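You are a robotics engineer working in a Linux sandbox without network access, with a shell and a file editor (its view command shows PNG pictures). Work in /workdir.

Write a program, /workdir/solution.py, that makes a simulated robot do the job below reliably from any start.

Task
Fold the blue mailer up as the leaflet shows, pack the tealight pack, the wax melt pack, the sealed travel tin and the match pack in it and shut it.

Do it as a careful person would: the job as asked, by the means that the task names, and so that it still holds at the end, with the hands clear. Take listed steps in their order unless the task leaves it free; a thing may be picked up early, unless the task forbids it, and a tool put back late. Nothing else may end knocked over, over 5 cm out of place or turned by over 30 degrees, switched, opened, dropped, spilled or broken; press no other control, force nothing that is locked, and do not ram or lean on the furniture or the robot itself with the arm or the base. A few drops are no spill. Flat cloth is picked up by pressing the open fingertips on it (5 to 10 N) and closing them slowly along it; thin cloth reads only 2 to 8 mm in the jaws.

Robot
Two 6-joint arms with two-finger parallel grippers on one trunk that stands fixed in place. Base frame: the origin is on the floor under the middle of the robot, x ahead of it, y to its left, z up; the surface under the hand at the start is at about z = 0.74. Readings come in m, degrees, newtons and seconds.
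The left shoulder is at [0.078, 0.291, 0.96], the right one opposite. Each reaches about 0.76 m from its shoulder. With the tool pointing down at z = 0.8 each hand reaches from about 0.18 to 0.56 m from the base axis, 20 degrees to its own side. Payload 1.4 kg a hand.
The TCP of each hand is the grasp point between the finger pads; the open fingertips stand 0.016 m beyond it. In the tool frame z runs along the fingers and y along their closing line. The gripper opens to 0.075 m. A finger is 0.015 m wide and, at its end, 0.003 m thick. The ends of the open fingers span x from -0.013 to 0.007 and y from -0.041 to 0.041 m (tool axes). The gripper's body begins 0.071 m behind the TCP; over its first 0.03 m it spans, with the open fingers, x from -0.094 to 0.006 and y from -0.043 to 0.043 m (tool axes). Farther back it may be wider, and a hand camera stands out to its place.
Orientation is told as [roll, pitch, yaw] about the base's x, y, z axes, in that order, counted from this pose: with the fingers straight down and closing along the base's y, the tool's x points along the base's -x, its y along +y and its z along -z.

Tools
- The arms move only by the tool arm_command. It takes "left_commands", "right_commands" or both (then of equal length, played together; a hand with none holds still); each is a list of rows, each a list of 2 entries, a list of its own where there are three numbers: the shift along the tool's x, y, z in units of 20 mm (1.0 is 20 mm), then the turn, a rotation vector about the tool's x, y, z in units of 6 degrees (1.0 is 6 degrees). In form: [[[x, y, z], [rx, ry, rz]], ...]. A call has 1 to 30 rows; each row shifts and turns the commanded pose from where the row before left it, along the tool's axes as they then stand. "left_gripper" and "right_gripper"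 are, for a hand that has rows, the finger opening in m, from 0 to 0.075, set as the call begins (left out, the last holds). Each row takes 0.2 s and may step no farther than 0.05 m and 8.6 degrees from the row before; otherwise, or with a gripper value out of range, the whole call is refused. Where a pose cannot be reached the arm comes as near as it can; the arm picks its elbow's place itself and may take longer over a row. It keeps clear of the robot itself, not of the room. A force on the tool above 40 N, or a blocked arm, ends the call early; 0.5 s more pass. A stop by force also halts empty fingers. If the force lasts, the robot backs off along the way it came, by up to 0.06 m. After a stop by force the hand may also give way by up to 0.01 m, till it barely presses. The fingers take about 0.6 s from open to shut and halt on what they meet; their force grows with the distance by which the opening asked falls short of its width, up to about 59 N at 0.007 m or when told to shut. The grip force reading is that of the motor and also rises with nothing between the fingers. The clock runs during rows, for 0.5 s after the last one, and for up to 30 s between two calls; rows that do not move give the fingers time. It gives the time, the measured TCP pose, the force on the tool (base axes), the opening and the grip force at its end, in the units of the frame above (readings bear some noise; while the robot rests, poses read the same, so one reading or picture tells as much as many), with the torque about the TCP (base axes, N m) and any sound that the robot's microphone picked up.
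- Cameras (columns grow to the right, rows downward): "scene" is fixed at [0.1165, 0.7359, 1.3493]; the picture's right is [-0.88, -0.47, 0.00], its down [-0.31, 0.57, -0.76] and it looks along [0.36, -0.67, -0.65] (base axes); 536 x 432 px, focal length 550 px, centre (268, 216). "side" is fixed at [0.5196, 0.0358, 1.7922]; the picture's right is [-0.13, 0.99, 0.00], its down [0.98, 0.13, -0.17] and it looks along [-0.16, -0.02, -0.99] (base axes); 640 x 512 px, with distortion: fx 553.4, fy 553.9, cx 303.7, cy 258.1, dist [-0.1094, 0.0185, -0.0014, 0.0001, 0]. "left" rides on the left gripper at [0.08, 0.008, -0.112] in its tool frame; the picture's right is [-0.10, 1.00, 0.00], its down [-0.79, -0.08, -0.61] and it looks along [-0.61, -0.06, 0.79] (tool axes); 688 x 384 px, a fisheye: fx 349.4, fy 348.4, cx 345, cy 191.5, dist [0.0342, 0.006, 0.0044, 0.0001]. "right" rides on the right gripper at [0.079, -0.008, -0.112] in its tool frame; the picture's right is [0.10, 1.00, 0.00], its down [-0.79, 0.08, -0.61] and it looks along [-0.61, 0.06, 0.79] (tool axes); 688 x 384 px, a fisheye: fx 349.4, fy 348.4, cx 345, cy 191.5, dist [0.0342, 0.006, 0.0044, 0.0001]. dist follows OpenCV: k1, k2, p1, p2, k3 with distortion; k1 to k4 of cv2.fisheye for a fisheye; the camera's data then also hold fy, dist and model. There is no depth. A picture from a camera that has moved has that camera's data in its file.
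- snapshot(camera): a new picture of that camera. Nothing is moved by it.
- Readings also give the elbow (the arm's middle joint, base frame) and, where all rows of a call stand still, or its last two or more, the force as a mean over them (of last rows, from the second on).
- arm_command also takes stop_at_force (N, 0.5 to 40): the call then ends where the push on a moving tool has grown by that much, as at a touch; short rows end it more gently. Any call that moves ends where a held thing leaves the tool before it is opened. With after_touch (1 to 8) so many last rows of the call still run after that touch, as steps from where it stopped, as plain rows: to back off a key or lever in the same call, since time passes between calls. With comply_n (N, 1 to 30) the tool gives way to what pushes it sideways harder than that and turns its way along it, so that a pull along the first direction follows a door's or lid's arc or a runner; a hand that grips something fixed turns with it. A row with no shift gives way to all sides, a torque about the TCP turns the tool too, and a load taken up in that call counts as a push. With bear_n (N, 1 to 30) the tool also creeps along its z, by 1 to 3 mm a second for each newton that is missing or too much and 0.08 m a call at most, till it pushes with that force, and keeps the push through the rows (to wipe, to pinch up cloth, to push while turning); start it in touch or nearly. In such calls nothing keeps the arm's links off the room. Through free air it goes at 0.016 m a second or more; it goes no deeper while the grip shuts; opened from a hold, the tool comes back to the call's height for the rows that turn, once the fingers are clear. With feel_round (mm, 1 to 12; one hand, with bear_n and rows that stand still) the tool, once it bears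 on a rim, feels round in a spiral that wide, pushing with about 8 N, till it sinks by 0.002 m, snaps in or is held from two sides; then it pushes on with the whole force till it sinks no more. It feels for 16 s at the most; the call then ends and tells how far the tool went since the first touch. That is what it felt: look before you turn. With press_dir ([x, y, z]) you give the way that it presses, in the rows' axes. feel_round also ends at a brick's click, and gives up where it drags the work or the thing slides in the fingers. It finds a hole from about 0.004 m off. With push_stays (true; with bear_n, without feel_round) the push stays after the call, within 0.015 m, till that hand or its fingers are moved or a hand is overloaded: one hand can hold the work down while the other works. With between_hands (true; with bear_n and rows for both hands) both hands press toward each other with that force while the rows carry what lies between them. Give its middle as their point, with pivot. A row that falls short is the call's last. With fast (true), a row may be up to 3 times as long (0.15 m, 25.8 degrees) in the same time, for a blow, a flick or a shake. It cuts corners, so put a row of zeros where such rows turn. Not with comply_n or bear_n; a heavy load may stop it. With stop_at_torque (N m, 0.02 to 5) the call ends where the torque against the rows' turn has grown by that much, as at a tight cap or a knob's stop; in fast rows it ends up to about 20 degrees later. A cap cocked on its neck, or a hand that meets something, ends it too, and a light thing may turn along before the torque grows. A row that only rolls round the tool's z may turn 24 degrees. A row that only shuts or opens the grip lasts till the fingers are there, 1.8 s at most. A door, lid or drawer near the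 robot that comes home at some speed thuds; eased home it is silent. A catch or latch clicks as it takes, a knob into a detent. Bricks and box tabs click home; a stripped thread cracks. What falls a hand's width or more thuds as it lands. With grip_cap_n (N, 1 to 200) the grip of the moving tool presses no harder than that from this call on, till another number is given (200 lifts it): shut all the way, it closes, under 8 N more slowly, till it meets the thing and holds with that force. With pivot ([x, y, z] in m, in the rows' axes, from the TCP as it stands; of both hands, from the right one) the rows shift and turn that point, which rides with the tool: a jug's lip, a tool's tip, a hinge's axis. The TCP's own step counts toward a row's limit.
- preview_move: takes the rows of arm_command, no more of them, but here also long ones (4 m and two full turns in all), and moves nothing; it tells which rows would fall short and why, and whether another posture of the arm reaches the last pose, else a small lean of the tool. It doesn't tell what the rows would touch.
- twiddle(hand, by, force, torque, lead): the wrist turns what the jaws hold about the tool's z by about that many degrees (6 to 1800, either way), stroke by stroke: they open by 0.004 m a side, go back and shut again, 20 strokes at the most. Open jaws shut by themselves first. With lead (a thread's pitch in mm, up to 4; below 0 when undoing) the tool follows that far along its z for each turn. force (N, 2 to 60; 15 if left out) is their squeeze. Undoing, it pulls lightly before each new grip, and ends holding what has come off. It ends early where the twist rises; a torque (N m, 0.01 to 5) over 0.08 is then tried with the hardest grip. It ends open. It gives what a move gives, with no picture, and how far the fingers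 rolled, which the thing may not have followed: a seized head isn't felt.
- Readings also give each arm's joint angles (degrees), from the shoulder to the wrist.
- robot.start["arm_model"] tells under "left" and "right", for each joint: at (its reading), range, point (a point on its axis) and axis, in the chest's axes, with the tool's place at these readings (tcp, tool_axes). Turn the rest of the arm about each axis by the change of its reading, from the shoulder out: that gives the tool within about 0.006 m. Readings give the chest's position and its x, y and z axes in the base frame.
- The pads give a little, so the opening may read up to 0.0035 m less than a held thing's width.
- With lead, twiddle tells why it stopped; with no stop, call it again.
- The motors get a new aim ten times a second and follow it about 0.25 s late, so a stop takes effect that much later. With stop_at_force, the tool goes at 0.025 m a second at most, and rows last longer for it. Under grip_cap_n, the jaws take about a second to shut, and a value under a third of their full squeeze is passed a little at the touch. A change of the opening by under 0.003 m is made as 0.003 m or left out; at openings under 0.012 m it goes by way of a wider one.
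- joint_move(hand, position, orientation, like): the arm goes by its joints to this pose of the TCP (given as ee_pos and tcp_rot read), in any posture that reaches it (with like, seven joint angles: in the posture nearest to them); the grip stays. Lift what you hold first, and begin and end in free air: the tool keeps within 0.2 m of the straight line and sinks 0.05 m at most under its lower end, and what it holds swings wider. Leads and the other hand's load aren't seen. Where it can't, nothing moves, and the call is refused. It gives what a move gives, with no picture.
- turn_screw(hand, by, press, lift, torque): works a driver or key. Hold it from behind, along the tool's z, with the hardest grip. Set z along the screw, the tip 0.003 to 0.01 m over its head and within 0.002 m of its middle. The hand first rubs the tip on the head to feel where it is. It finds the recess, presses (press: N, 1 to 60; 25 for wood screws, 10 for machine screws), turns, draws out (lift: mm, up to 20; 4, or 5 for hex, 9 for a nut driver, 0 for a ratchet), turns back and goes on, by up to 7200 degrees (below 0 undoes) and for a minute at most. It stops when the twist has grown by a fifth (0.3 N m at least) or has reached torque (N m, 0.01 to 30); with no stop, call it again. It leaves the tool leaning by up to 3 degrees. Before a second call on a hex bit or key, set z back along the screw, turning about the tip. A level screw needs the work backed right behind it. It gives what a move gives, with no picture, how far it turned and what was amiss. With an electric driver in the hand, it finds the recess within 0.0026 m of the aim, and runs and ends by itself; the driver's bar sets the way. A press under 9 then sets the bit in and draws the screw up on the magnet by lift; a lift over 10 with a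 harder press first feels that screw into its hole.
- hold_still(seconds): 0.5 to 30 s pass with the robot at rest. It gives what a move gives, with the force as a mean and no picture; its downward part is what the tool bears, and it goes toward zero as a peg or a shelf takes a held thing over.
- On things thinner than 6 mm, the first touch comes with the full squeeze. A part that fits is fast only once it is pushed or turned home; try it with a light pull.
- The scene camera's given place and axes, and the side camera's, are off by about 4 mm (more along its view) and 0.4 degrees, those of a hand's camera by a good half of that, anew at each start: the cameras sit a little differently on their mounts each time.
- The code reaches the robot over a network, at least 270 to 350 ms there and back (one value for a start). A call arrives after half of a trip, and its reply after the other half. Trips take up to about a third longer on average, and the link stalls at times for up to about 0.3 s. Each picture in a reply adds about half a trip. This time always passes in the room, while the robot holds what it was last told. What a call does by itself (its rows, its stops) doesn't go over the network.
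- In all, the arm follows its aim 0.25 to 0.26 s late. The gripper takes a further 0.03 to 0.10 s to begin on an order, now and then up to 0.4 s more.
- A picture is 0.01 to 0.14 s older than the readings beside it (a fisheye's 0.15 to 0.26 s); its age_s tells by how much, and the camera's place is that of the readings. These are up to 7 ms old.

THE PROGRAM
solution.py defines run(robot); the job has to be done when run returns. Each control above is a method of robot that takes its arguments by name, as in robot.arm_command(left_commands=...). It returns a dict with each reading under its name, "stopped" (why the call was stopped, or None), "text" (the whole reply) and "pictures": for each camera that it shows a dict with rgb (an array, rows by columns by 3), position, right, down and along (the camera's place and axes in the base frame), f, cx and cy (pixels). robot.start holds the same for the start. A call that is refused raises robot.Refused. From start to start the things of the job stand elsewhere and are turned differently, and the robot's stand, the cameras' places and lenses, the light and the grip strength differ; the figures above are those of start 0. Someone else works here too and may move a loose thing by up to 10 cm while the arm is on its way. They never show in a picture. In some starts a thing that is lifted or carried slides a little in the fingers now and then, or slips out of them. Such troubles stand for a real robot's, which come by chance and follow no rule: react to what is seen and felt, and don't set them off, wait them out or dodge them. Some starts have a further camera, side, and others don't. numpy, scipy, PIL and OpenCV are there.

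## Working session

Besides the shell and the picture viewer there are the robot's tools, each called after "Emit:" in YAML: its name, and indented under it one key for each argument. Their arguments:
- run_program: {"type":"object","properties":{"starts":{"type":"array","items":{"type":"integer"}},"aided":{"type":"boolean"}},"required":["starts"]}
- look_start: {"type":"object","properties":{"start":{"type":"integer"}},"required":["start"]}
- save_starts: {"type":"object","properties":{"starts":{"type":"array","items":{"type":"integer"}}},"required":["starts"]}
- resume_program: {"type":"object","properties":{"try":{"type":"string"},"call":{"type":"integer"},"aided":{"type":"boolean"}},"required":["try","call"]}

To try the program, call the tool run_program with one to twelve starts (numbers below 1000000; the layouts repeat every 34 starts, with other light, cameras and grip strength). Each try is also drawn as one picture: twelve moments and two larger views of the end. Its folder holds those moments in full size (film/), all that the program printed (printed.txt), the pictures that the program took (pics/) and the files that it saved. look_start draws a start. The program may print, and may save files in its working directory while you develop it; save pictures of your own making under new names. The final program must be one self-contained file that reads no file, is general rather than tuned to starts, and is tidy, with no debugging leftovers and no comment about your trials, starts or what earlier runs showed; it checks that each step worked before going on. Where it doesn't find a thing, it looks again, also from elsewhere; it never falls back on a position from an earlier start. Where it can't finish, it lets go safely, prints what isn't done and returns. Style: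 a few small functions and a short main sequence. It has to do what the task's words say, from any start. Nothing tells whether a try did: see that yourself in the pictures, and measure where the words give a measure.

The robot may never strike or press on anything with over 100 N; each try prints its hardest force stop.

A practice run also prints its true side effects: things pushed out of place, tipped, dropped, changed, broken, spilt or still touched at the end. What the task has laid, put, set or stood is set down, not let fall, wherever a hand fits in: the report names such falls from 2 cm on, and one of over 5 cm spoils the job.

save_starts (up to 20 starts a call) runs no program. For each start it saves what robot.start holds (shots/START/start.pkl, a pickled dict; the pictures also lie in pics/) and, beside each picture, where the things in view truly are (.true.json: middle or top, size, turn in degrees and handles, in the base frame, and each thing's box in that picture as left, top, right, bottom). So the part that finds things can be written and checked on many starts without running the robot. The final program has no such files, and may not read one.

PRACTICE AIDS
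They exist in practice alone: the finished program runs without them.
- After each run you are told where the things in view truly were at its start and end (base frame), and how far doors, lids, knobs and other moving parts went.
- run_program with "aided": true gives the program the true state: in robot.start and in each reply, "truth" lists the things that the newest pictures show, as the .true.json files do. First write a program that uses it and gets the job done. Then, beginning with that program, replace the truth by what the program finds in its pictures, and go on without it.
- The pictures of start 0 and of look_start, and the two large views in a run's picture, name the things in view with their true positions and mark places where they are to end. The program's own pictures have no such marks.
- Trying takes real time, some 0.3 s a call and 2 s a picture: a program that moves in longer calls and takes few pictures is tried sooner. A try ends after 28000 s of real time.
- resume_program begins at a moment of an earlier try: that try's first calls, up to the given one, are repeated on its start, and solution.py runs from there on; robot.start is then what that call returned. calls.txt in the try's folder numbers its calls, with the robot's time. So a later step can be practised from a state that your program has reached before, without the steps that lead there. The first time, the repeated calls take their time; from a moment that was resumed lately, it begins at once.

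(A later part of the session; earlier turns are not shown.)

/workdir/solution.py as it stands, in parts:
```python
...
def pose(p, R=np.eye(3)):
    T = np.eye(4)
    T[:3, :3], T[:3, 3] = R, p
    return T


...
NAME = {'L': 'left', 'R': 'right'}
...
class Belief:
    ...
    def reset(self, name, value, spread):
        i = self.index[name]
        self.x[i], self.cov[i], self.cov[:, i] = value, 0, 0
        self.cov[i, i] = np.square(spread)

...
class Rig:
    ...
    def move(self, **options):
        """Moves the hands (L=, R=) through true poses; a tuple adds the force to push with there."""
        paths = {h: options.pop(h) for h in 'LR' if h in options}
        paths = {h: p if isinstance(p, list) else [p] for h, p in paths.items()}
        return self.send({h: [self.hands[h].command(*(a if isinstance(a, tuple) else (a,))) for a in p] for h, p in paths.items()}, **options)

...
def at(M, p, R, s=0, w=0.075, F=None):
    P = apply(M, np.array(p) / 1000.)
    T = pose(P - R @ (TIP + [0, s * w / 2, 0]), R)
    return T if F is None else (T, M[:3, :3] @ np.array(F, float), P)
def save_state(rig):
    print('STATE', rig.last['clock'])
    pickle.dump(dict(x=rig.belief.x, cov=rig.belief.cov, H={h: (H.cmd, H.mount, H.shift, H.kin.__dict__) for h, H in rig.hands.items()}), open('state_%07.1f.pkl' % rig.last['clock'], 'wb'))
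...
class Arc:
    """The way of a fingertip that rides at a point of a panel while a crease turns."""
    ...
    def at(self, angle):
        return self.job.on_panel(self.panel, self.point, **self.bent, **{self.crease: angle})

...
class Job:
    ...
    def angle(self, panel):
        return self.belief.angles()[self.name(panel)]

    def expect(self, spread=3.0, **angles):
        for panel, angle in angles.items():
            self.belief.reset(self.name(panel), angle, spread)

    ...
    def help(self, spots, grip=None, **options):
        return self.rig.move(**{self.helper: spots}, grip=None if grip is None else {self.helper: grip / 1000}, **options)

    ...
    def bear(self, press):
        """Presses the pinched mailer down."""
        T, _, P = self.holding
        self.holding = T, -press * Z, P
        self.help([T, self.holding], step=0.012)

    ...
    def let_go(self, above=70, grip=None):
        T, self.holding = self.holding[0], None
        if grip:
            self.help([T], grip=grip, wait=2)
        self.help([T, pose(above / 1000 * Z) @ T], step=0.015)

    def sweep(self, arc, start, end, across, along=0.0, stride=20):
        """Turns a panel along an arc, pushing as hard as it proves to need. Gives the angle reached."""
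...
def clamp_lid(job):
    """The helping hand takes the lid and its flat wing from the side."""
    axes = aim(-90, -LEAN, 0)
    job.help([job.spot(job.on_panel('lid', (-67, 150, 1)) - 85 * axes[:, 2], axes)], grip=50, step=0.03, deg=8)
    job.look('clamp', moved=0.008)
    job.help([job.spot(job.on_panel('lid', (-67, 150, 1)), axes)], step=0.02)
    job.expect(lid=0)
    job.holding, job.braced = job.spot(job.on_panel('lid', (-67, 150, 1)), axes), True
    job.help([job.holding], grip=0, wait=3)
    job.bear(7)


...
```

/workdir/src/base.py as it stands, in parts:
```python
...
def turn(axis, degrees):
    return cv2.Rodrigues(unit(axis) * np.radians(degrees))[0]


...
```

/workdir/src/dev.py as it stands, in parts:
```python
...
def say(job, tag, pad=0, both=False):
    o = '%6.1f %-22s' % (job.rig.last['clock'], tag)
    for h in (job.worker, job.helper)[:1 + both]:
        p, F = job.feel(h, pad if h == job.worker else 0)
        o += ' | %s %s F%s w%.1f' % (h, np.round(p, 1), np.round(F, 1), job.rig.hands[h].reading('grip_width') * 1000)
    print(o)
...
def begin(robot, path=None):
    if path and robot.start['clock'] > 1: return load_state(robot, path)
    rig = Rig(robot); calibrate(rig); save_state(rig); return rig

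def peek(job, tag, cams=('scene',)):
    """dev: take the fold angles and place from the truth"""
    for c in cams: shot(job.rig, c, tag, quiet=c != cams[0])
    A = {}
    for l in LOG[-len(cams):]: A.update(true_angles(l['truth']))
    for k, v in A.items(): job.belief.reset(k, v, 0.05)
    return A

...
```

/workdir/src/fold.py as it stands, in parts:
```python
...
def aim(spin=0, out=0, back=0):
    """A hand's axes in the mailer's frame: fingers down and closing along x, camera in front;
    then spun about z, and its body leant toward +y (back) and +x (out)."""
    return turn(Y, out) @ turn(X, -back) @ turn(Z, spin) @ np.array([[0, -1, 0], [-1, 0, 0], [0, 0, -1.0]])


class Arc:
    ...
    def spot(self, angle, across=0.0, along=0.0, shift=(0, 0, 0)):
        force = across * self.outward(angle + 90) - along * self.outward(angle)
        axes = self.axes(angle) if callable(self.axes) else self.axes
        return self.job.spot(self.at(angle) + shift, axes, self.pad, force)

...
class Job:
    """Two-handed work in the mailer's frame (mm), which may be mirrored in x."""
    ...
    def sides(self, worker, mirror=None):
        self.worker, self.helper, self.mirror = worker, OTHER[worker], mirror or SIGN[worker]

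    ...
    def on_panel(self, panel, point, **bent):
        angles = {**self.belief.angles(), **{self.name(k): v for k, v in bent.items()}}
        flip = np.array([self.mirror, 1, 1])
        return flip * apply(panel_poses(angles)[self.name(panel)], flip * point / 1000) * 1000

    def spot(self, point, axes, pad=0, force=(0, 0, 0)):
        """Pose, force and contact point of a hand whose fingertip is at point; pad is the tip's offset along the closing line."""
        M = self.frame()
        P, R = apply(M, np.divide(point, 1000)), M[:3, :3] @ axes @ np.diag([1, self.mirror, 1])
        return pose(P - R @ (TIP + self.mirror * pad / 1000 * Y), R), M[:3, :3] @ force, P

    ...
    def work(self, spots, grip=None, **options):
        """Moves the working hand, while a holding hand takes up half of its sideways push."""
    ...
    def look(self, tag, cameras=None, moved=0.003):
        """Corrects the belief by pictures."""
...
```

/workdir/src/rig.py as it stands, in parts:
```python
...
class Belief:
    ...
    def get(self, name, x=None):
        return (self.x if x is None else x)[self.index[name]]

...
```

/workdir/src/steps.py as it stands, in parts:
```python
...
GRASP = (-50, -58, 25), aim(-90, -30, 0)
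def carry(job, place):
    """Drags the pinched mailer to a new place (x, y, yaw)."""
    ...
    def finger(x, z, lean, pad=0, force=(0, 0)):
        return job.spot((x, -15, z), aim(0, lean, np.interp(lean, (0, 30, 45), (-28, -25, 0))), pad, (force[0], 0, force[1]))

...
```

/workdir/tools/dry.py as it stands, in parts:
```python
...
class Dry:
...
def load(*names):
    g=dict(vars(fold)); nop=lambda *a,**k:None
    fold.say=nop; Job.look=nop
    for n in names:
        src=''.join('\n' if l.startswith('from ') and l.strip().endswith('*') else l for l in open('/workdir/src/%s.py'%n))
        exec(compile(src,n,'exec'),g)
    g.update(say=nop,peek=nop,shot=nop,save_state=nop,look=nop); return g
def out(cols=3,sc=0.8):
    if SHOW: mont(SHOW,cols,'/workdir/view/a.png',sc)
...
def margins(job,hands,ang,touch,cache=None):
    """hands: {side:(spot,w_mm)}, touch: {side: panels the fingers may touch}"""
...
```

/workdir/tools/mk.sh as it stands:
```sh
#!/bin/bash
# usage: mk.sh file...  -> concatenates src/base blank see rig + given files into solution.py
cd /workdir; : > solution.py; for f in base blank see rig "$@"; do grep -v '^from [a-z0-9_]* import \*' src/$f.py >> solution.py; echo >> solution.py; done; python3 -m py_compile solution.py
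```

View /workdir/start0/pics/000_scene.png

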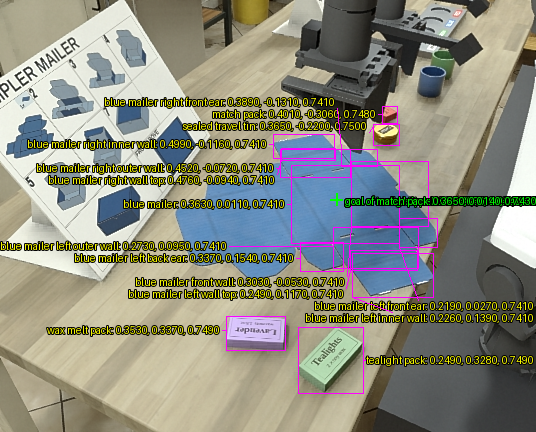

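```bash
cd /workdir && cat runs/045_start14/printed.txt | cut -c1-220; ls runs/045_start14; tail -50 runs/045_start14/calls.txt | cut -c1-120
```

```text
  #3 clamp n316 at 422 -10 -91.8 err -3 -1 -1
 438.4 clamped                | R [ 92.2  54.7 215.3] F[ 0.2 -0.5  0.6] w61.9 | L [-67.4  64.2  95.1] F[ 1.1  0.8 -7.4] w2.3
  #6 ready n338 at 427 -11 -92.4 err -4 0 -0
 446.1 wing 5>19.5 T3.3       | R [116.9  50.2 103.9] F[ 0.3 -3.5 -0.1] w61.6 | L [-68.4  60.1  95.1] F[-2.5  5.1 -7.7] w2.3
 447.7 wing 25>25.2 T3.3      | R [116.8  46.4 104.4] F[-0.5 -3.3 -0.1] w61.6 | L [-70.1  60.3  95.1] F[ 0.1  3.4 -7.8] w2.3
 448.9 wing 45>39.1 T3.5      | R [113.1  38.1 104.1] F[-2.1 -2.8 -0.4] w61.6 | L [-69.3  59.7  94.8] F[ 1.4  3.1 -7.6] w2.3
 450.3 wing 64>68.1 T2.6      | R [101.   21.9 102.6] F[-2.1 -1.5  0.2] w61.9 | L [-69.2  60.1  94.6] F[ 2.3  2.  -7.6] w2.3
 451.5 wing 84>81.5 T2.8      | R [ 91.3  20.9 104.1] F[-3.   0.6 -0.4] w61.9 | L [-69.3  60.3  95.3] F[ 2.9  1.  -7.5] w2.3
 452.8 wing 104>102.7 T2.8    | R [ 76.9  20.6 105.3] F[-2.7  1.  -0.1] w61.9 | L [-69.7  60.5  94.7] F[ 3.4  0.  -7.4] w2.3
 454.0 wing 124>119.9 T4.9    | R [ 67.3  27.1 108.6] F[-4.3  2.4 -0.8] w62.3 | L [-69.9  60.6  95.5] F[ 3.7 -0.8 -7.6] w2.3
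 455.2 wing 130>136.4 T3.7    | R [ 61.1  35.3 110.2] F[-3.4  1.7 -0.3] w62.3 | L [-65.6  57.6  96. ] F[ 4.8 -2.2 -7.1] w2.3
 457.2 squeezed               | R [ 59.9  54.  109.6] F[-1.2  1.5 -1.2] w6.5 | L [-66.2  59.2  95. ] F[-0.1  0.  -6.8] w2.3
  #9 ready n319 at 428 -12 -92.9 err -4 1 0 wingR=169(172)
 469.9 wing 5>13.7 T3.3       | L [111.8  54.8 103.1] F[ 1.3 -3.6  0.7] w61.6 | R [-57.9  55.2 108.9] F[-1.7  6.9 -8.6] w6.5
 471.5 wing 25>21.6 T3.0      | L [112.   50.4 103.3] F[ 0.4 -3.3  0.8] w61.6 | R [-59.6  55.6 108.3] F[ 1.1  5.1 -8.4] w6.5
 473.0 wing 45>39.8 T2.8      | L [106.7  42.2 104. ] F[-0.2 -3.2  0.7] w61.6 | R [-60.1  56.1 108.5] F[ 2.2  4.  -8.4] w6.5
 474.2 wing 65>62.7 T2.1      | L [ 99.7  31.4 103.3] F[-1.4 -1.7  0.5] w61.6 | R [-58.1  54.6 108.3] F[ 2.5  2.9 -7.8] w6.5
 475.4 wing 85>87.0 T1.2      | L [ 87.   24.7 103.7] F[-1.2 -0.3  0.5] w61.9 | R [-58.4  55.2 108.4] F[ 2.4  1.4 -7.9] w6.5
 476.6 wing 105>100.7 T2.2    | L [ 78.8  26.3 103.1] F[-2.   1.3  0.1] w61.9 | R [-59.   55.5 108.5] F[ 2.3  1.  -7.8] w6.5
 478.2 wing 125>127.6 T2.0    | L [ 62.9  29.2 105.8] F[-1.6  1.2  0.3] w61.9 | R [-58.9  55.5 108.7] F[ 3.1 -0.  -7.8] w6.5
 479.2 wing 130>133.9 T2.6    | L [ 59.4  31.1 108.2] F[-1.9  1.8  0.1] w61.9 | R [-58.8  55.6 108.3] F[ 2.7 -0.3 -7.7] w6.5
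 481.0 squeezed               | L [ 58.7  62.2 107.1] F[0.2 0.1 0.3] w5.3 | R [-60.5  56.6 108.4] F[ 1.6  1.  -7.9] w6.1
  #12 rest n282 at 431 -14 -93.0 err -4 -0 1 wingL=88(93) wingR=169(172)
STATE 485.3
  #15 lowered n313 at 443 -5 -93.0 err -7 -2 0 lid=23(23) wingL=88(93) wingR=94(104)
STATE 495.3
 503.9 lid 43>53.6 T0.1       | L [ 45.8  -0.7 108.6] F[-0.4  0.2 -0.3] w0.0
 505.0 lid 56>54.9 T-0.1      | L [ 43.4   2.1 104.3] F[-0.5  0.4 -0.1] w0.0
  #18 half shut n5 at 442 -5 -92.9 err 39 -52 0 lid=55(23) wingL=88(93) wingR=94(103)
 510.7 guided                 | L [ 44.1   4.2 104.7] F[-0.6  0.3 -0.3] w0.0 | R [-42.8 -39.2 102.5] F[ 1.3  3.9 -2.1] w0.0
  #21 guided n29 at 431 -3 -93.7 err 26 -58 -3 lid=53(23) tuck=112(104) wingL=88(93) wingR=94(103)
 515.2 entered                | L [ 49.6 -12.3  76.7] F[-0.3 -0.5 -0.8] w0.0 | R [-38.3 -40.   78.9] F[ 0.8  1.5 -0.8] w0.0
  #24 entered n4 at 430 -3 -93.8 err 60 -86 -1 lid=72(23) tuck=105(113) wingL=88(93) wingR=94(103)
 520.3 lid 82>87.7 T3.7       | L [ 54.3 -20.9  66.7] F[-2.1  0.6 -3.7] w0.0
 521.5 lid 90>88.6 T6.5       | L [ 54.7 -20.7  65.4] F[-4.1  1.5 -6.6] w0.0
 523.7 pressed                | L [ 63.9 -24.5  55.9] F[ -4.5   0.6 -13.1] w0.0
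  #27 pressed n1 at 430 -3 -93.8 err 76 -92 11 lid=90(31) tuck=90(103) wingL=88(93) wingR=94(103)
  #30 shut n3 at 429 -5 -93.8 err 71 -89 15 lid=90(24) tuck=90(101) wingL=88(93) wingR=94(103)
calls.txt
film
film.png
log_001.pkl
log_002.pkl
log_003.pkl
log_004.pkl
log_005.pkl
log_006.pkl
log_007.pkl
log_008.pkl
log_009.pkl
log_010.pkl
log_011.pkl
log_012.pkl
log_013.pkl
log_014.pkl
log_015.pkl
log_016.pkl
log_017.pkl
log_018.pkl
log_019.pkl
log_020.pkl
log_021.pkl
log_022.pkl
log_023.pkl
log_024.pkl
log_025.pkl
log_026.pkl
log_027.pkl
log_028.pkl
log_029.pkl
log_030.pkl
pics
printed.txt
solution.py
state_00485.3.pkl
state_00495.3.pkl
287 464.8 s snapshot
288 465.2 s snapshot
289 467.5 s arm_command
290 469.9 s arm_command
291 471.5 s arm_command
292 473.0 s arm_command
293 474.2 s arm_command
294 475.4 s arm_command
295 476.6 s arm_command
296 478.2 s arm_command
297 479.2 s arm_command
298 481.0 s arm_command
299 482.7 s arm_command
300 485.3 s arm_command
301 485.6 s snapshot
302 486.0 s snapshot
303 486.4 s snapshot
304 491.7 s arm_command
305 493.3 s arm_command
306 495.3 s arm_command
307 495.6 s snapshot
308 496.0 s snapshot
309 496.5 s snapshot
310 499.5 s arm_command
311 501.5 s arm_command
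312 503.9 s arm_command
313 505.0 s arm_command
314 507.2 s arm_command
315 507.5 s snapshot
316 507.9 s snapshot
317 508.4 s snapshot
318 510.7 s arm_command
319 511.0 s snapshot
320 511.6 s snapshot
321 512.0 s snapshot
322 515.2 s arm_command
323 515.5 s snapshot
324 516.0 s snapshot
325 516.4 s snapshot
326 518.8 s arm_command
327 520.3 s arm_command
328 521.5 s arm_command
329 523.7 s arm_command
330 524.0 s snapshot
331 524.4 s snapshot
332 524.9 s snapshot
333 529.9 s arm_command
334 530.1 s snapshot
335 530.6 s snapshot
336 531.0 s snapshot
```

```bash
cd /workdir && cat > /tmp/s.py <<'E'
import sys; sys.path.insert(0,'/workdir/tools')
from dry import *
BOX=dict(front=90,back=90,lid=0,tuck=104,**{k+s:v for s in 'LR' for k,v in dict(fear=90,bear=90,outer=90,top=80,inner=99,wing=88).items()})
rig=Dry(0.43,0,-90,**BOX); job=Job(rig); job.sides('L')
for spin in (-90,90):
    for lean in (0,15,30,45):
        o=[]
        for lid in (10,23,45,64,90):
            sp=job.spot(job.on_panel('lid',(0,212,-2),lid=lid),aim(spin,lean,0),-18*spin/90)
            m=margins(job,{'L':(sp,36)},dict(lid=lid),{'L':['tuck','lid']})
            o.append('%d/%s'%(m['ik'],m.get('card','')))
        print(spin,lean,o,m)
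E
python3 /tmp/s.py
```

```text
-90 0 ['-5/', '-6/', '-8/', '-10/', '-11/'] {'ik': -11, 'body': 99, 'low': 99}
-90 15 ['-1/', '-2/', '-4/', '-6/', '-6/'] {'ik': -6, 'body': 99, 'low': 99}
-90 30 ['2/7', '0/10', '-2/', '-3/', '-4/'] {'ik': -4, 'body': 99, 'low': 90}
-90 45 ['2/1', '0/2', '-2/', '-3/', '-4/'] {'ik': -4, 'body': 99, 'low': 56}
90 0 ['-99/', '-99/', '9/', '18/', '27/12'] {'ik': 27, 'body': 99, 'low': 99, 'card': 12, '_c': 'f-1/front'}
90 15 ['12/', '19/', '29/', '36/', '46/12'] {'ik': 46, 'body': 99, 'low': 99, 'card': 12, '_c': 'f-1/front'}
90 30 ['32/', '37/', '46/', '53/', '63/12'] {'ik': 63, 'body': 99, 'low': 99, 'card': 12, '_c': 'f-1/front'}
90 45 ['49/', '50/', '50/', '51/', '52/12'] {'ik': 52, 'body': 99, 'low': 85, 'card': 12, '_c': 'f-1/front'}
```

```bash
cd /workdir && cat > src/e1.py <<'E'
def run(robot):
    rig = begin(robot, '/workdir/runs/045_start14/state_00495.3.pkl'); job = Job(rig); job.sides('L')
    stage(job)

def stage(job):
    axes = aim(90, 35, 0)
    def top(lid, down=0, shift=0):
        return job.spot(job.on_panel('lid', (0, 212, -2), lid=lid) + shift * Z, axes, -18, -down * Z)
    job.work([top(23, shift=70)], grip=36, step=0.03, deg=8)
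    job.look('over')
    job.work([top(23, shift=15), top(23, 1), top(35, 2), top(45, 2)], step=0.01)
    say(job, 'a', -18); peek(job, 'a', ('scene', 'left'))
    for a in (60, 75, 88):
        job.work([top(a, 2.5)], step=0.008)
        say(job, 'a', -18); peek(job, 'a', ('scene', 'left'))
    job.work([top(90, 12)], step=0.008, wait=3)
    say(job, 'pressed', -18); peek(job, 'pressed', ('scene', 'left'))
    job.work([top(90), top(90, shift=80)], step=0.008, wait=5)
    say(job, 'off', -18); peek(job, 'off', ('scene', 'left'))
E
tools/mk.sh dev fold steps lid e1
```

```text
(no output)
```

Emit:
resume_program:
  try: "045_start14"
  call: 309
  aided: true

```text
start 14: the program ran to its end; ended at 523 s after 22 calls; force stops 0; side effects: sampler box lid is still touched; picture: runs/046_start14/film.png
truly, at the start (base frame, m): blue mailer middle [0.435, -0.082, 0.741], turned 2.0 degrees; tealight pack middle [0.445, 0.307, 0.749], turned 145.0 degrees; blue mailer inside top [0.435, -0.078, 0.743], turned 2.0 degrees; wax melt pack middle [0.692, 0.286, 0.749], turned -147.0 degrees; sealed travel tin middle [0.583, -0.344, 0.75], turned 106.0 degrees; match pack middle [0.487, -0.296, 0.748], turned 131.0 degrees; blue votive cup middle [0.39, -0.51, 0.766], turned -90.0 degrees; green votive cup middle [0.39, -0.61, 0.766], turned -90.0 degrees; white votive cup middle [0.49, -0.51, 0.766], turned -90.0 degrees; red votive cup middle [0.49, -0.61, 0.766], turned -90.0 degrees; blue mailer left lid wing middle [0.325, 0.09, 0.741], turned to 0.0 degrees (shut 90.0, open 0.0); blue mailer left back ear middle [0.316, 0.001, 0.741], turned to 0.0 degrees (shut 90.0, open 0.0); blue mailer lid middle [0.429, 0.093, 0.741], turned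 to -0.0 degrees (shut 90.0, open 0.0); blue mailer left inner wall middle [0.249, -0.089, 0.741], turned to -0.0 degrees (shut 90.0, open 0.0); blue mailer left wall top middle [0.281, -0.088, 0.741], turned to -0.0 degrees (shut 90.0, open 0.0); blue mailer tuck flap middle [0.426, 0.175, 0.741], turned to -0.0 degrees (shut 90.0, open 0.0)
truly, at the end (base frame, m): blue mailer middle [0.413, -0.003, 0.741], turned -91.0 degrees; tealight pack middle [0.445, 0.307, 0.749], turned 145.0 degrees; blue mailer inside top [0.417, -0.004, 0.743], turned -91.0 degrees; wax melt pack middle [0.692, 0.286, 0.749], turned -147.0 degrees; sealed travel tin middle [0.583, -0.344, 0.75], turned 106.0 degrees; match pack middle [0.56, -0.277, 0.748], turned 130.0 degrees; blue mailer tuck flap middle [0.38, -0.003, 0.866], turned to 100.5 degrees (shut 90.0, open 0.0); blue mailer lid middle [0.433, -0.004, 0.843], turned to 39.5 degrees (shut 90.0, open 0.0); blue mailer right lid wing middle [0.415, -0.081, 0.83], turned to 103.3 degrees (shut 90.0, open 0.0); blue mailer right wall top middle [0.411, -0.094, 0.8], turned to 80.3 degrees (shut 90.0, open 0.0); blue mailer left lid wing middle [0.418, 0.077, 0.83], turned to 92.9 degrees (shut 90.0, open 0.0); blue mailer right outer wall middle [0.411, -0.097, 0.771], turned to 89.6 degrees (shut 90.0, open 0.0); blue mailer right inner wall middle [0.411, -0.09, 0.772], turned to 98.9 degrees (shut 90.0, open 0.0); blue mailer left wall top middle [0.415, 0.087, 0.8], turned to 80.2 degrees (shut 90.0, open 0.0); blue mailer front wall middle [0.354, -0.002, 0.77], turned to 89.8 degrees (shut 90.0, open 0.0); blue mailer back wall middle [0.471, -0.005, 0.771], turned to 91.2 degrees (shut 90.0, open 0.0)
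truly, parts that move: blue mailer left lid wing turns from 90 (shut) to 0 (open) degrees: 0 at the start, -0.9 to 172 on the way, 92.9 at the end; blue mailer left back ear turns from 90 (shut) to 0 (open) degrees: 0 at the start, 0 to 0 on the way, 0 at the end; blue mailer lid turns from 90 (shut) to 0 (open) degrees: -0 at the start, -1.5 to 63.4 on the way, 39.5 at the end; blue mailer left inner wall turns from 90 (shut) to 0 (open) degrees: -0 at the start, -0 to 99 on the way, 98.9 at the end; blue mailer left wall top turns from 90 (shut) to 0 (open) degrees: -0 at the start, -0 to 80.2 on the way, 80.2 at the end; blue mailer tuck flap turns from 90 (shut) to 0 (open) degrees: -0 at the start, -0 to 169 on the way, 100.5 at the end; blue mailer left outer wall turns from 90 (shut) to 0 (open) degrees: 89.6 at the start, 89.6 to 89.6 on the way, 89.6 at the end; blue mailer right lid wing turns from 90 (shut) to 0 (open) degrees: 0 at the start, 0 to 172 on the way, 103.3 at the end
  #3 over n293 at 442 -9 -93.1 err -7 0 -0 wingL=88(93) wingR=95(103)
 504.1 a                      | L [  0.6   0.5 127. ] F[-0.1 -0.2 -1.3] w35.7
  #4 a M[447  -8 741] y-93.0 t0 tuck=102 lid=43 wingR=103 topR=80 wingL=93 outerR=90 innerR=99 topL=80 front=90 back=91
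 506.6 a                      | L [ -0.4 -16.  106.7] F[ 0.4 -0.8 -1.4] w35.7
  #6 a M[447  -8 742] y-93.0 t0 tuck=100 lid=61 topR=80 front=90 wingR=103 wingL=93 topL=80 outerR=90 innerL=99 outerL=90
 509.1 a                      | L [ -1.7 -14.3 101.9] F[-2.4  0.3 -6.9] w35.7
  #8 a M[447  -8 741] y-93.0 t0 tuck=100 lid=63 front=90 topR=80 wingR=103 wingL=93 topL=80 outerR=90 fearL=90 innerL=99
 511.4 a                      | L [ -2.4 -12.7 101.2] F[ -6.5   2.3 -14.3] w36.5
  #10 a M[447  -8 741] y-93.0 t0 tuck=99 lid=63 front=90 topR=80 wingL=93 wingR=103 topL=80 outerR=90 fearL=90 innerL=99
 515.3 pressed                | L [ -2.7 -13.7 100.8] F[ -7.2   2.5 -24.7] w36.9
  #12 pressed M[447  -8 741] y-93.0 t0 tuck=99 lid=63 front=90 topR=80 wingL=93 wingR=103 topL=80 outerR=90 fearL=90 innerL=99
 521.8 off                    | L [  0.3 -33.9 135.8] F[ 0.8 -0.4  1.6] w35.7
  #14 off M[413  -3 741] y-91.0 t0 tuck=100 lid=40 wingR=103 topR=80 wingL=93 outerR=90 innerR=99 topL=80 front=90 back=91
```

```bash
cd /workdir && cat > src/e1.py <<'E'
def run(robot):
    rig = begin(robot, '/workdir/runs/045_start14/state_00495.3.pkl'); job = Job(rig); job.sides('L')
    stage(job)

def stage(job):
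    def wedge(lid, tuck, down=0, shift=0):
        rear, front = job.on_panel('lid', (0, 195, -1), lid=lid), job.on_panel('tuck', (0, 266, -1), lid=lid, tuck=tuck)
        width, tilt = np.linalg.norm(rear - front), max(0, lid + tuck / 2 - 90)
        return job.spot(front + shift * Z, turn(X, tilt) @ aim(90, 35, 0), width / 2, -down * Z), width
    def top(lid, down=0, shift=0):
        return job.spot(job.on_panel('lid', (0, 195, -1), lid=lid) + shift * Z, aim(90, 35, 0), -32, -down * Z)
    job.work([wedge(23, 100, shift=70)[0]], grip=wedge(23, 100)[1], step=0.03, deg=8)
    job.look('over')
    job.work([wedge(23, 100, shift=15)[0]] + [wedge(a, 100, 1.5)[0] for a in (23, 35, 45, 53)], step=0.01)
    say(job, 'a', 0); peek(job, 'a', ('scene', 'left'))
    for lid, tuck in ((54, 108), (55, 115), (62, 115), (68, 112)):
        spot, width = wedge(lid, tuck, 3)
        job.work([spot], grip=width, step=0.004)
        say(job, 'a', 0); peek(job, 'a', ('scene', 'left'))
    job.work([top(70, 3)], grip=64, step=0.008)
    say(job, 'a', -32); peek(job, 'a', ('scene', 'left'))
    job.work([top(80, 3), top(90, 4), top(90, 12)], step=0.008, wait=3)
    say(job, 'pressed', -32); peek(job, 'pressed', ('scene', 'left'))
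    job.work([top(90), top(80), top(60), top(60, shift=80)], step=0.008, wait=5)
    say(job, 'off', -32); peek(job, 'off', ('scene', 'left'))
E
cat > /tmp/d.py <<'E'
import sys; sys.path.insert(0,'/workdir/tools')
from dry import *
g=load('steps','lid','e1')
BOX=dict(front=90,back=90,lid=23,tuck=100,**{k+s:v for s in 'LR' for k,v in dict(fear=90,bear=90,outer=90,top=80,inner=99,wing=90).items()})
rig=Dry(0.442,0,-90,**BOX); job=Job(rig); job.sides('L')
rig.draw=set(map(int,sys.argv[1:]))
g['stage'](job); out()
E
python3 /tmp/d.py; tools/mk.sh dev fold steps lid e1
```

```text
 1 stage:12 
 2 stage:14 L lid:f=0(@2) L tuck:f=0(@1)
 3 stage:18 L lid:f=7(@0) L tuck:f=0(@0)
 4 stage:18 L tuck:f=0(@0)
 5 stage:18 L tuck:f=0(@0)
 6 stage:18 L front:f=9(@0) L tuck:f=0(@0)
 7 stage:20 L lid:f=0(@0) L tuck:f=0(@0) L tuck:rail=0(@0)
 8 stage:22 L lid:f=2(@0) L tuck:f=0(@0) L tuck:rail=0(@0)
 9 stage:24 L lid:f=0(@2) L lid:rail=8(@2) L tuck:f=0(@0) L tuck:rail=0(@0)
```

Emit:
resume_program:
  try: "045_start14"
  call: 309
  aided: true

```text
start 14: the program ran to its end; ended at 532 s after 29 calls; force stops 0; side effects: none; picture: runs/047_start14/film.png
truly, at the start (base frame, m): blue mailer middle [0.435, -0.082, 0.741], turned 2.0 degrees; tealight pack middle [0.445, 0.307, 0.749], turned 145.0 degrees; blue mailer inside top [0.435, -0.078, 0.743], turned 2.0 degrees; wax melt pack middle [0.692, 0.286, 0.749], turned -147.0 degrees; sealed travel tin middle [0.583, -0.344, 0.75], turned 106.0 degrees; match pack middle [0.487, -0.296, 0.748], turned 131.0 degrees; blue votive cup middle [0.39, -0.51, 0.766], turned -90.0 degrees; green votive cup middle [0.39, -0.61, 0.766], turned -90.0 degrees; white votive cup middle [0.49, -0.51, 0.766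], turned -90.0 degrees; red votive cup middle [0.49, -0.61, 0.766], turned -90.0 degrees; blue mailer left lid wing middle [0.325, 0.09, 0.741], turned to 0.0 degrees (shut 90.0, open 0.0); blue mailer left back ear middle [0.316, 0.001, 0.741], turned to 0.0 degrees (shut 90.0, open 0.0); blue mailer lid middle [0.429, 0.093, 0.741], turned to -0.0 degrees (shut 90.0, open 0.0); blue mailer left inner wall middle [0.249, -0.089, 0.741], turned to -0.0 degrees (shut 90.0, open 0.0); blue mailer left wall top middle [0.281, -0.088, 0.741], turned to -0.0 degrees (shut 90.0, open 0.0); blue mailer tuck flap middle [0.426, 0.175, 0.741], turned to -0.0 degrees (shut 90.0, open 0.0)
truly, at the end (base frame, m): blue mailer middle [0.445, -0.005, 0.741], turned -93.0 degrees; tealight pack middle [0.445, 0.307, 0.749], turned 145.0 degrees; wax melt pack middle [0.692, 0.286, 0.749], turned -147.0 degrees; sealed travel tin middle [0.583, -0.344, 0.75], turned 106.0 degrees; match pack middle [0.56, -0.277, 0.748], turned 130.0 degrees; blue mailer tuck flap middle [0.397, -0.002, 0.838], turned to 100.7 degrees (shut 90.0, open 0.0); blue mailer right wall top middle [0.441, -0.095, 0.8], turned to 80.3 degrees (shut 90.0, open 0.0); blue mailer right lid wing middle [0.439, -0.081, 0.814], turned to 103.2 degrees (shut 90.0, open 0.0); blue mailer lid middle [0.455, -0.005, 0.831], turned to 55.6 degrees (shut 90.0, open 0.0); blue mailer right outer wall middle [0.44, -0.098, 0.771], turned to 89.6 degrees (shut 90.0, open 0.0); blue mailer right inner wall middle [0.441, -0.091, 0.772], turned to 98.9 degrees (shut 90.0, open 0.0); blue mailer left lid wing middle [0.446, 0.076, 0.814], turned to 92.9 degrees (shut 90.0, open 0.0); blue mailer left wall top middle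 [0.45, 0.085, 0.8], turned to 80.2 degrees (shut 90.0, open 0.0); blue mailer front wall middle [0.386, -0.002, 0.77], turned to 89.4 degrees (shut 90.0, open 0.0); blue mailer left front ear middle [0.417, 0.087, 0.769], turned to 89.5 degrees (shut 90.0, open 0.0); blue mailer left inner wall middle [0.45, 0.082, 0.772], turned to 98.9 degrees (shut 90.0, open 0.0)
truly, parts that move: blue mailer left lid wing turns from 90 (shut) to 0 (open) degrees: 0 at the start, 0 to 92.9 on the way, 92.9 at the end; blue mailer left back ear turns from 90 (shut) to 0 (open) degrees: 0 at the start, 0 to 0 on the way, 0 at the end; blue mailer lid turns from 90 (shut) to 0 (open) degrees: -0 at the start, -0 to 91.5 on the way, 55.6 at the end; blue mailer left inner wall turns from 90 (shut) to 0 (open) degrees: -0 at the start, -0 to 99 on the way, 98.9 at the end; blue mailer left wall top turns from 90 (shut) to 0 (open) degrees: -0 at the start, -0 to 80.2 on the way, 80.2 at the end; blue mailer tuck flap turns from 90 (shut) to 0 (open) degrees: -0 at the start, -0 to 115.9 on the way, 100.7 at the end; blue mailer right lid wing turns from 90 (shut) to 0 (open) degrees: 103.5 at the start, 103.2 to 103.5 on the way, 103.2 at the end; blue mailer right wall top turns from 90 (shut) to 0 (open) degrees: 80.3 at the start, 80.3 to 80.3 on the way, 80.3 at the end
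  #3 over n292 at 443 -4 -93.4 err -7 -1 -0 wingL=88(93) wingR=96(104)
 504.6 a                      | L [ -1.  -17.5 108.3] F[-0.5  0.5 -1.9] w48.6
  #4 a M[450  -3 741] y-93.0 t0 tuck=111 lid=48 wingL=93 wingR=103 topR=80 front=90 topL=80 outerR=90 innerR=99 innerL=99 back=91
 507.3 a                      | L [ -1.5 -21.5 100. ] F[-0.2  0.3 -2.4] w44.1
  #6 a M[449  -3 741] y-93.0 t0 tuck=116 lid=55 front=90 wingL=93 topR=80 wingR=103 topL=80 outerR=90 innerR=99 innerL=99 fearL=90
 509.3 a                      | L [ -0.4 -23.   94.3] F[ 0.2 -0.  -1.3] w42.9
  #8 a M[449  -3 741] y-93.0 t0 tuck=116 lid=58 front=90 wingL=93 topR=80 wingR=103 topL=80 outerR=90 innerL=99 fearL=90 innerR=99
 511.8 a                      | L [ -1.5 -27.7  83.8] F[ 1.2 -1.  -0.3] w42.2
  #10 a M[449  -3 741] y-93.0 t0 tuck=116 lid=66 front=90 wingL=93 topR=80 wingR=103 topL=80 fearL=90 innerL=99 outerR=90 outerL=90
 514.6 a                      | L [  0.9 -31.2  77.3] F[ 0.2  0.3 -2.5] w42.2
  #12 a M[448  -1 742] y-93.0 t0 tuck=116 lid=71 front=90 wingL=93 topR=80 wingR=103 topL=80 fearL=90 innerL=99 outerL=90 fearR=90
 517.5 a                      | L [  1.  -10.9  85.9] F[-0.2 -1.1 -2.2] w63.8
  #14 a M[445  -1 741] y-93.0 t0 tuck=102 lid=72 front=90 wingL=93 topR=80 topL=80 wingR=103 fearL=90 innerL=99 outerR=90 innerR=99
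 522.2 pressed                | L [  2.4 -16.   61.9] F[ -1.2  -1.3 -12.7] w63.8
  #16 pressed M[445  -1 741] y-93.0 t0 tuck=100 front=89 lid=92 topR=80 wingL=93 fearL=90 topL=80 innerL=99 wingR=103 outerL=90 back=91
 530.9 off                    | L [  0.2  -8.5 174.7] F[ 0.4 -0.1  1.1] w63.8
  #18 off M[445  -5 741] y-93.0 t0 tuck=101 topR=80 wingR=103 lid=56 outerR=90 innerR=99 wingL=93 topL=80 front=89 fearL=90 innerL=99
```

```bash
cd /workdir
cat > src/lid.py <<'E'
from steps import *

LEAN = 70


def clamp_lid(job):
    """The helping hand takes the lid and its flat wing from the side."""
    axes = aim(-90, -LEAN, 0)
    job.help([job.spot(job.on_panel('lid', (-67, 150, 1)) - 85 * axes[:, 2], axes)], grip=50, step=0.03, deg=8)
    job.look('clamp', moved=0.008)
    job.help([job.spot(job.on_panel('lid', (-67, 150, 1)), axes)], step=0.02)
    job.expect(lid=0)
    job.holding, job.braced = job.spot(job.on_panel('lid', (-67, 150, 1)), axes), True
    job.help([job.holding], grip=0, wait=3)
    job.bear(7)


def swing(job, flap, point, axes, force, end, width):
    """Sweeps a flap of the lid round with the front finger."""
    arc = Arc(job, flap, point, axes, pad=width / 2)
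    job.work([arc.spot(-38, shift=(60, 0, 15))], grip=width, step=0.03, deg=8)
    job.look('ready')
    arc = Arc(job, flap, point, axes, pad=width / 2)
    job.work([arc.spot(-38), arc.spot(-20)], step=0.02)
    job.sweep(arc, -15, end, force)
    return arc


def release(job, arc, flap, start, rest):
    job.work([arc.spot(start)], grip=2 * arc.pad, wait=1)
    job.work([arc.spot(a) for a in np.linspace(start, rest - 10, 4)[1:]] + [arc.spot(rest - 10, shift=-70 * arc.axes[:, 2])], step=0.015)
    job.expect(10, **{flap: rest})
    job.look('rest')


def fold_tuck(job):
    arc = swing(job, 'tuck', (35, 272, -2), aim(90, 58, 0), 6, 116, 0)
    release(job, arc, 'tuck', 110, 65)


def fold_wing(job, gap):
    """Sweeps a wing round and squeezes it toward the lid."""
    axes = aim(90, LEAN, 0)
    arc = swing(job, 'wing', (118, 164, -2), axes, 5, 130, 62)
    spot = job.spot(arc.at(132) * (1, 0, 1) + (0, 60.5 - gap / 2, 0), axes)
    job.work([spot], grip=gap, wait=4)
    job.expect(wing=180 - 2 * gap)
    say(job, 'squeezed', 0, True)
    return arc, spot


def fold_wings(job):
    first, spot = fold_wing(job, 17)
    job.help([job.holding[0]], grip=50, wait=2)
    job.help([job.holding[0] @ pose(-0.085 * Z)], step=0.02)
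    job.sides(job.helper)
    job.holding = spot
    job.bear(4)
    second, _ = fold_wing(job, 9)
    release(job, second, 'wing', 135, 90)
    job.holding, job.braced = None, False
    job.sides(job.helper)
    release(job, Arc(job, 'wing', (118, 164, -2), first.axes, pad=first.pad), 'wing', 135, 90)


def shut_lid(job):
    axes = aim(90, 35, 0)

    def jaws(lid, tuck):
        return job.on_panel('lid', (0, 195, -1), lid=lid), job.on_panel('tuck', (0, 265, -1), lid=lid, tuck=tuck)

    def wedge(lid, tuck, down, width, above=0):
        return job.spot(jaws(lid, tuck)[1] + above * Z, turn(X, max(0, lid + tuck / 2 - 90)) @ axes, width / 2, -down * Z)

    def top(lid, down=0, above=0):
        return job.spot(jaws(lid, 0)[0] + above * Z, axes, -32, -down * Z)
    job.work([wedge(job.angle('lid'), job.angle('tuck'), 0, 62, 40)], grip=62, step=0.03, deg=8)
    job.look('over')
    lid, tuck = job.angle('lid'), job.angle('tuck')
    job.work([wedge(lid, tuck, 0, 62, 10)] + [wedge(a, t, 2, 62) for a, t in np.linspace((lid, tuck), (48, 75), 5)], step=0.01)
    say(job, 'a', 0); peek(job, 'a', ('scene', NAME[job.worker]))
    for lid, tuck in ((50, 85), (52, 95), (54, 106), (62, 108), (70, 106)):
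        width = np.linalg.norm(np.subtract(*jaws(lid, tuck)))
        job.work([wedge(lid, tuck, 2.5, width)], grip=width, step=0.004)
        say(job, 'a', 0); peek(job, 'a', ('scene', NAME[job.worker]))
    job.work([top(72, 3)], grip=64, step=0.008)
    say(job, 'a', -32); peek(job, 'a', ('scene', NAME[job.worker]))
    job.work([top(80, 3), top(90, 4), top(90, 12)], step=0.008, wait=10)
    say(job, 'pressed', -32); peek(job, 'pressed', ('scene', NAME[job.worker]))
    job.work([top(90), top(80), top(60), top(60, 0, 80)], step=0.008, wait=5)
    say(job, 'off', -32); peek(job, 'off', ('scene', NAME[job.worker]))
E
cat > src/e1.py <<'E'
def run(robot):
    rig = begin(robot, '/workdir/runs/042_start14/state_00371.6.pkl'); job = Job(rig); job.sides('L')
    rig.belief.reset('place', (0.436, 0.002, np.radians(-90)), (0.003, 0.003, 0.03))
    job.holding = job.spot(*GRASP)
    carry(job, np.array([0.414, 0.002, np.radians(-90)])); job.let_go(70, grip=40)
    job.help([job.spot((-170, -40, 110), aim(-60, -30, 0))], step=0.03, deg=8)
    job.sides('R')
    for s in 'LR':
        for k, v in dict(fear=90, bear=90, outer=90, top=80, inner=99, wing=0).items(): rig.belief.reset(k + s, v, 0.05)
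    job.expect(0.05, front=90, back=91); job.expect(5, lid=0, tuck=0)
    stage(job)
    rig.robot.hold_still(seconds=20); peek(job, 'later')

def stage(job):
    clamp_lid(job); fold_tuck(job); save_state(job.rig)
    fold_wings(job); save_state(job.rig)
    shut_lid(job)
E
sed -i 's/lid=23,tuck=100/lid=0,tuck=0/; s/wing=90/wing=0/; s/0.442,0,-90/0.416,0,-90/; s/sides(.L.)/sides("R")/' /tmp/d.py; python3 /tmp/d.py | cut -c1-200; tools/mk.sh dev fold steps lid e1; grep -n "carry\|let_go\|expect" runs/043_start14/solution.py | tail -12
```

```text
 1 clamp_lid:9 
 2 clamp_lid:11 L wingL:rail=7(@0)
 3 clamp_lid:14 L lid:f=0(@0) L wingL:f=0(@0) L wingL:rail=7(@0)
 4 clamp_lid:15 L lid:f=0(@0) L wingL:f=0(@0) L wingL:rail=7(@0)
 5 swing:21 L lid:f=0(@0) L wingL:f=0(@0) L wingL:rail=7(@0)
 6 swing:24 L lid:f=0(@0) L wingL:f=0(@0) L wingL:rail=7(@0) R tuck:f=5(@1)
 7 swing:25 L lid:f=0(@0) L spring=-11 L wingL:f=0(@0) L wingL:rail=7(@0) R tuck:f=0(@0)
 8 swing:25 L lid:f=0(@0) L wingL:f=0(@0) L wingL:rail=7(@0) R tuck:f=0(@0)
 9 swing:25 L lid:f=0(@0) L wingL:f=0(@0) L wingL:rail=7(@0) R tuck:f=0(@0)
10 swing:25 L lid:f=0(@0) L wingL:f=0(@0) L wingL:rail=7(@0) R tuck:f=0(@0)
11 swing:25 L lid:f=0(@0) L wingL:f=0(@0) L wingL:rail=7(@0) R tuck:f=0(@0)
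12 swing:25 L lid:f=0(@0) L wingL:f=0(@0) L wingL:rail=7(@0) R tuck:f=0(@0)
13 swing:25 L lid:f=0(@0) L wingL:f=0(@0) L wingL:rail=7(@0) R tuck:f=0(@0)
14 release:30 L lid:f=0(@0) L wingL:f=0(@0) L wingL:rail=7(@0) R tuck:f=0(@0)
15 release:31 L lid:f=0(@0) L wingL:f=0(@0) L wingL:rail=7(@0)
16 swing:21 L lid:f=0(@0) L wingL:f=0(@0) L wingL:rail=7(@0)
17 swing:24 L lid:f=0(@0) L wingL:f=0(@0) L wingL:rail=7(@0) R wingR:f=5(@1)
18 swing:25 L lid:f=0(@0) L spring=-11 L wingL:f=0(@0) L wingL:rail=7(@0) R wingR:f=0(@0)
19 swing:25 L lid:f=0(@0) L spring=-10 L wingL:f=0(@0) L wingL:rail=7(@0) R wingR:f=1(@0)
20 swing:25 L lid:f=0(@0) L wingL:f=0(@0) L wingL:rail=7(@0) R wingR:f=0(@0)
21 swing:25 L lid:f=0(@0) L wingL:f=0(@0) L wingL:rail=7(@0) R wingR:f=0(@0)
22 swing:25 L lid:f=0(@0) L wingL:f=0(@0) L wingL:rail=7(@0) R wingR:f=0(@0)
23 swing:25 L lid:f=0(@0) L wingL:f=0(@0) L wingL:rail=7(@0) R wingR:f=0(@0)
24 swing:25 L lid:f=0(@0) L wingL:f=0(@0) L wingL:rail=7(@0) R wingR:f=0(@0)
25 swing:25 L lid:f=0(@0) L wingL:f=0(@0) L wingL:rail=7(@0) R wingR:f=0(@0)
26 fold_wing:46 L lid:f=0(@0) L wingL:f=0(@0) L wingL:rail=7(@0) R lid:f=0(@0) R tuck:f=9(@0) R wingR:f=0(@0)
27 fold_wings:54 L wingL:rail=7(@0)
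28 fold_wings:55 
29 fold_wings:58 R lid:f=0(@0) R tuck:f=9(@0) R wingR:f=0(@0)
30 swing:21 R lid:f=0(@0) R tuck:f=9(@0) R wingR:f=0(@0)
31 swing:24 L wingL:f=5(@1) R lid:f=0(@0) R tuck:f=9(@0) R wingR:f=0(@0)
32 swing:25 L wingL:f=0(@0) R lid:f=0(@0) R tuck:f=9(@0) R wingR:f=0(@0)
33 swing:25 L wingL:f=1(@0) R lid:f=0(@0) R tuck:f=9(@0) R wingR:f=0(@0)
34 swing:25 L wingL:f=0(@0) R lid:f=0(@0) R tuck:f=9(@0) R wingR:f=0(@0)
35 swing:25 L wingL:f=0(@0) R lid:f=0(@0) R tuck:f=9(@0) R wingR:f=0(@0)
36 swing:25 L wingL:f=0(@0) R lid:f=0(@0) R tuck:f=9(@0) R wingR:f=0(@0)
37 swing:25 L wingL:f=0(@0) R lid:f=0(@0) R tuck:f=9(@0) R wingR:f=0(@0)
38 swing:25 L wingL:f=0(@0) R lid:f=0(@0) R tuck:f=9(@0) R wingR:f=0(@0)
39 swing:25 L wingL:f=0(@0) R lid:f=0(@0) R tuck:f=9(@0) R wingR:f=0(@0)
40 fold_wing:46 L lid:f=0(@0) L tuck:f=9(@0) L wingL:f=0(@0) R lid:f=0(@0) R tuck:f=9(@0) R wingR:f=0(@0)
41 release:30 R lid:f=0(@0) R tuck:f=9(@0) R wingR:f=0(@0)
42 release:31 R lid:f=0(@0) R tuck:f=9(@0) R wingR:f=0(@0)
43 release:30 R wingR:f=7(@0)
44 release:31 
45 shut_lid:77 R ik=14(@0) R tuck:f=0(@0)
46 shut_lid:80 R lid:f=5(@2) R tuck:f=0(@1) R tuck:rail=0(@5)
47 shut_lid:84 R tuck:f=0(@0) R tuck:rail=0(@0)
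48 shut_lid:84 R tuck:f=0(@0) R tuck:rail=7(@0)
49 shut_lid:84 R tuck:f=10(@0)
50 shut_lid:84 
51 shut_lid:84 R front:f=4(@0)
52 shut_lid:86 R tuck:f=0(@0)
53 shut_lid:88 R tuck:f=1(@0)
54 shut_lid:90 R tuck:f=0(@2) R tuck:rail=6(@2)
762:    job.expect(front=17)
772:    job.expect(front=85)
779:def carry(job, place):
802:    job.expect(**{ear: 82})
860:    job.let_go(70, grip=40)
876:    job.expect(lid=0)
890:        job.expect(**{flap: b})
894:    job.expect(**{flap: 170})
901:    job.expect(**{flap: 100})
903:    job.expect(**{flap: 92})
928:    carry(job, np.array([0.414, 0.002, -np.pi / 2]))
929:    job.let_go(70, grip=40)
```

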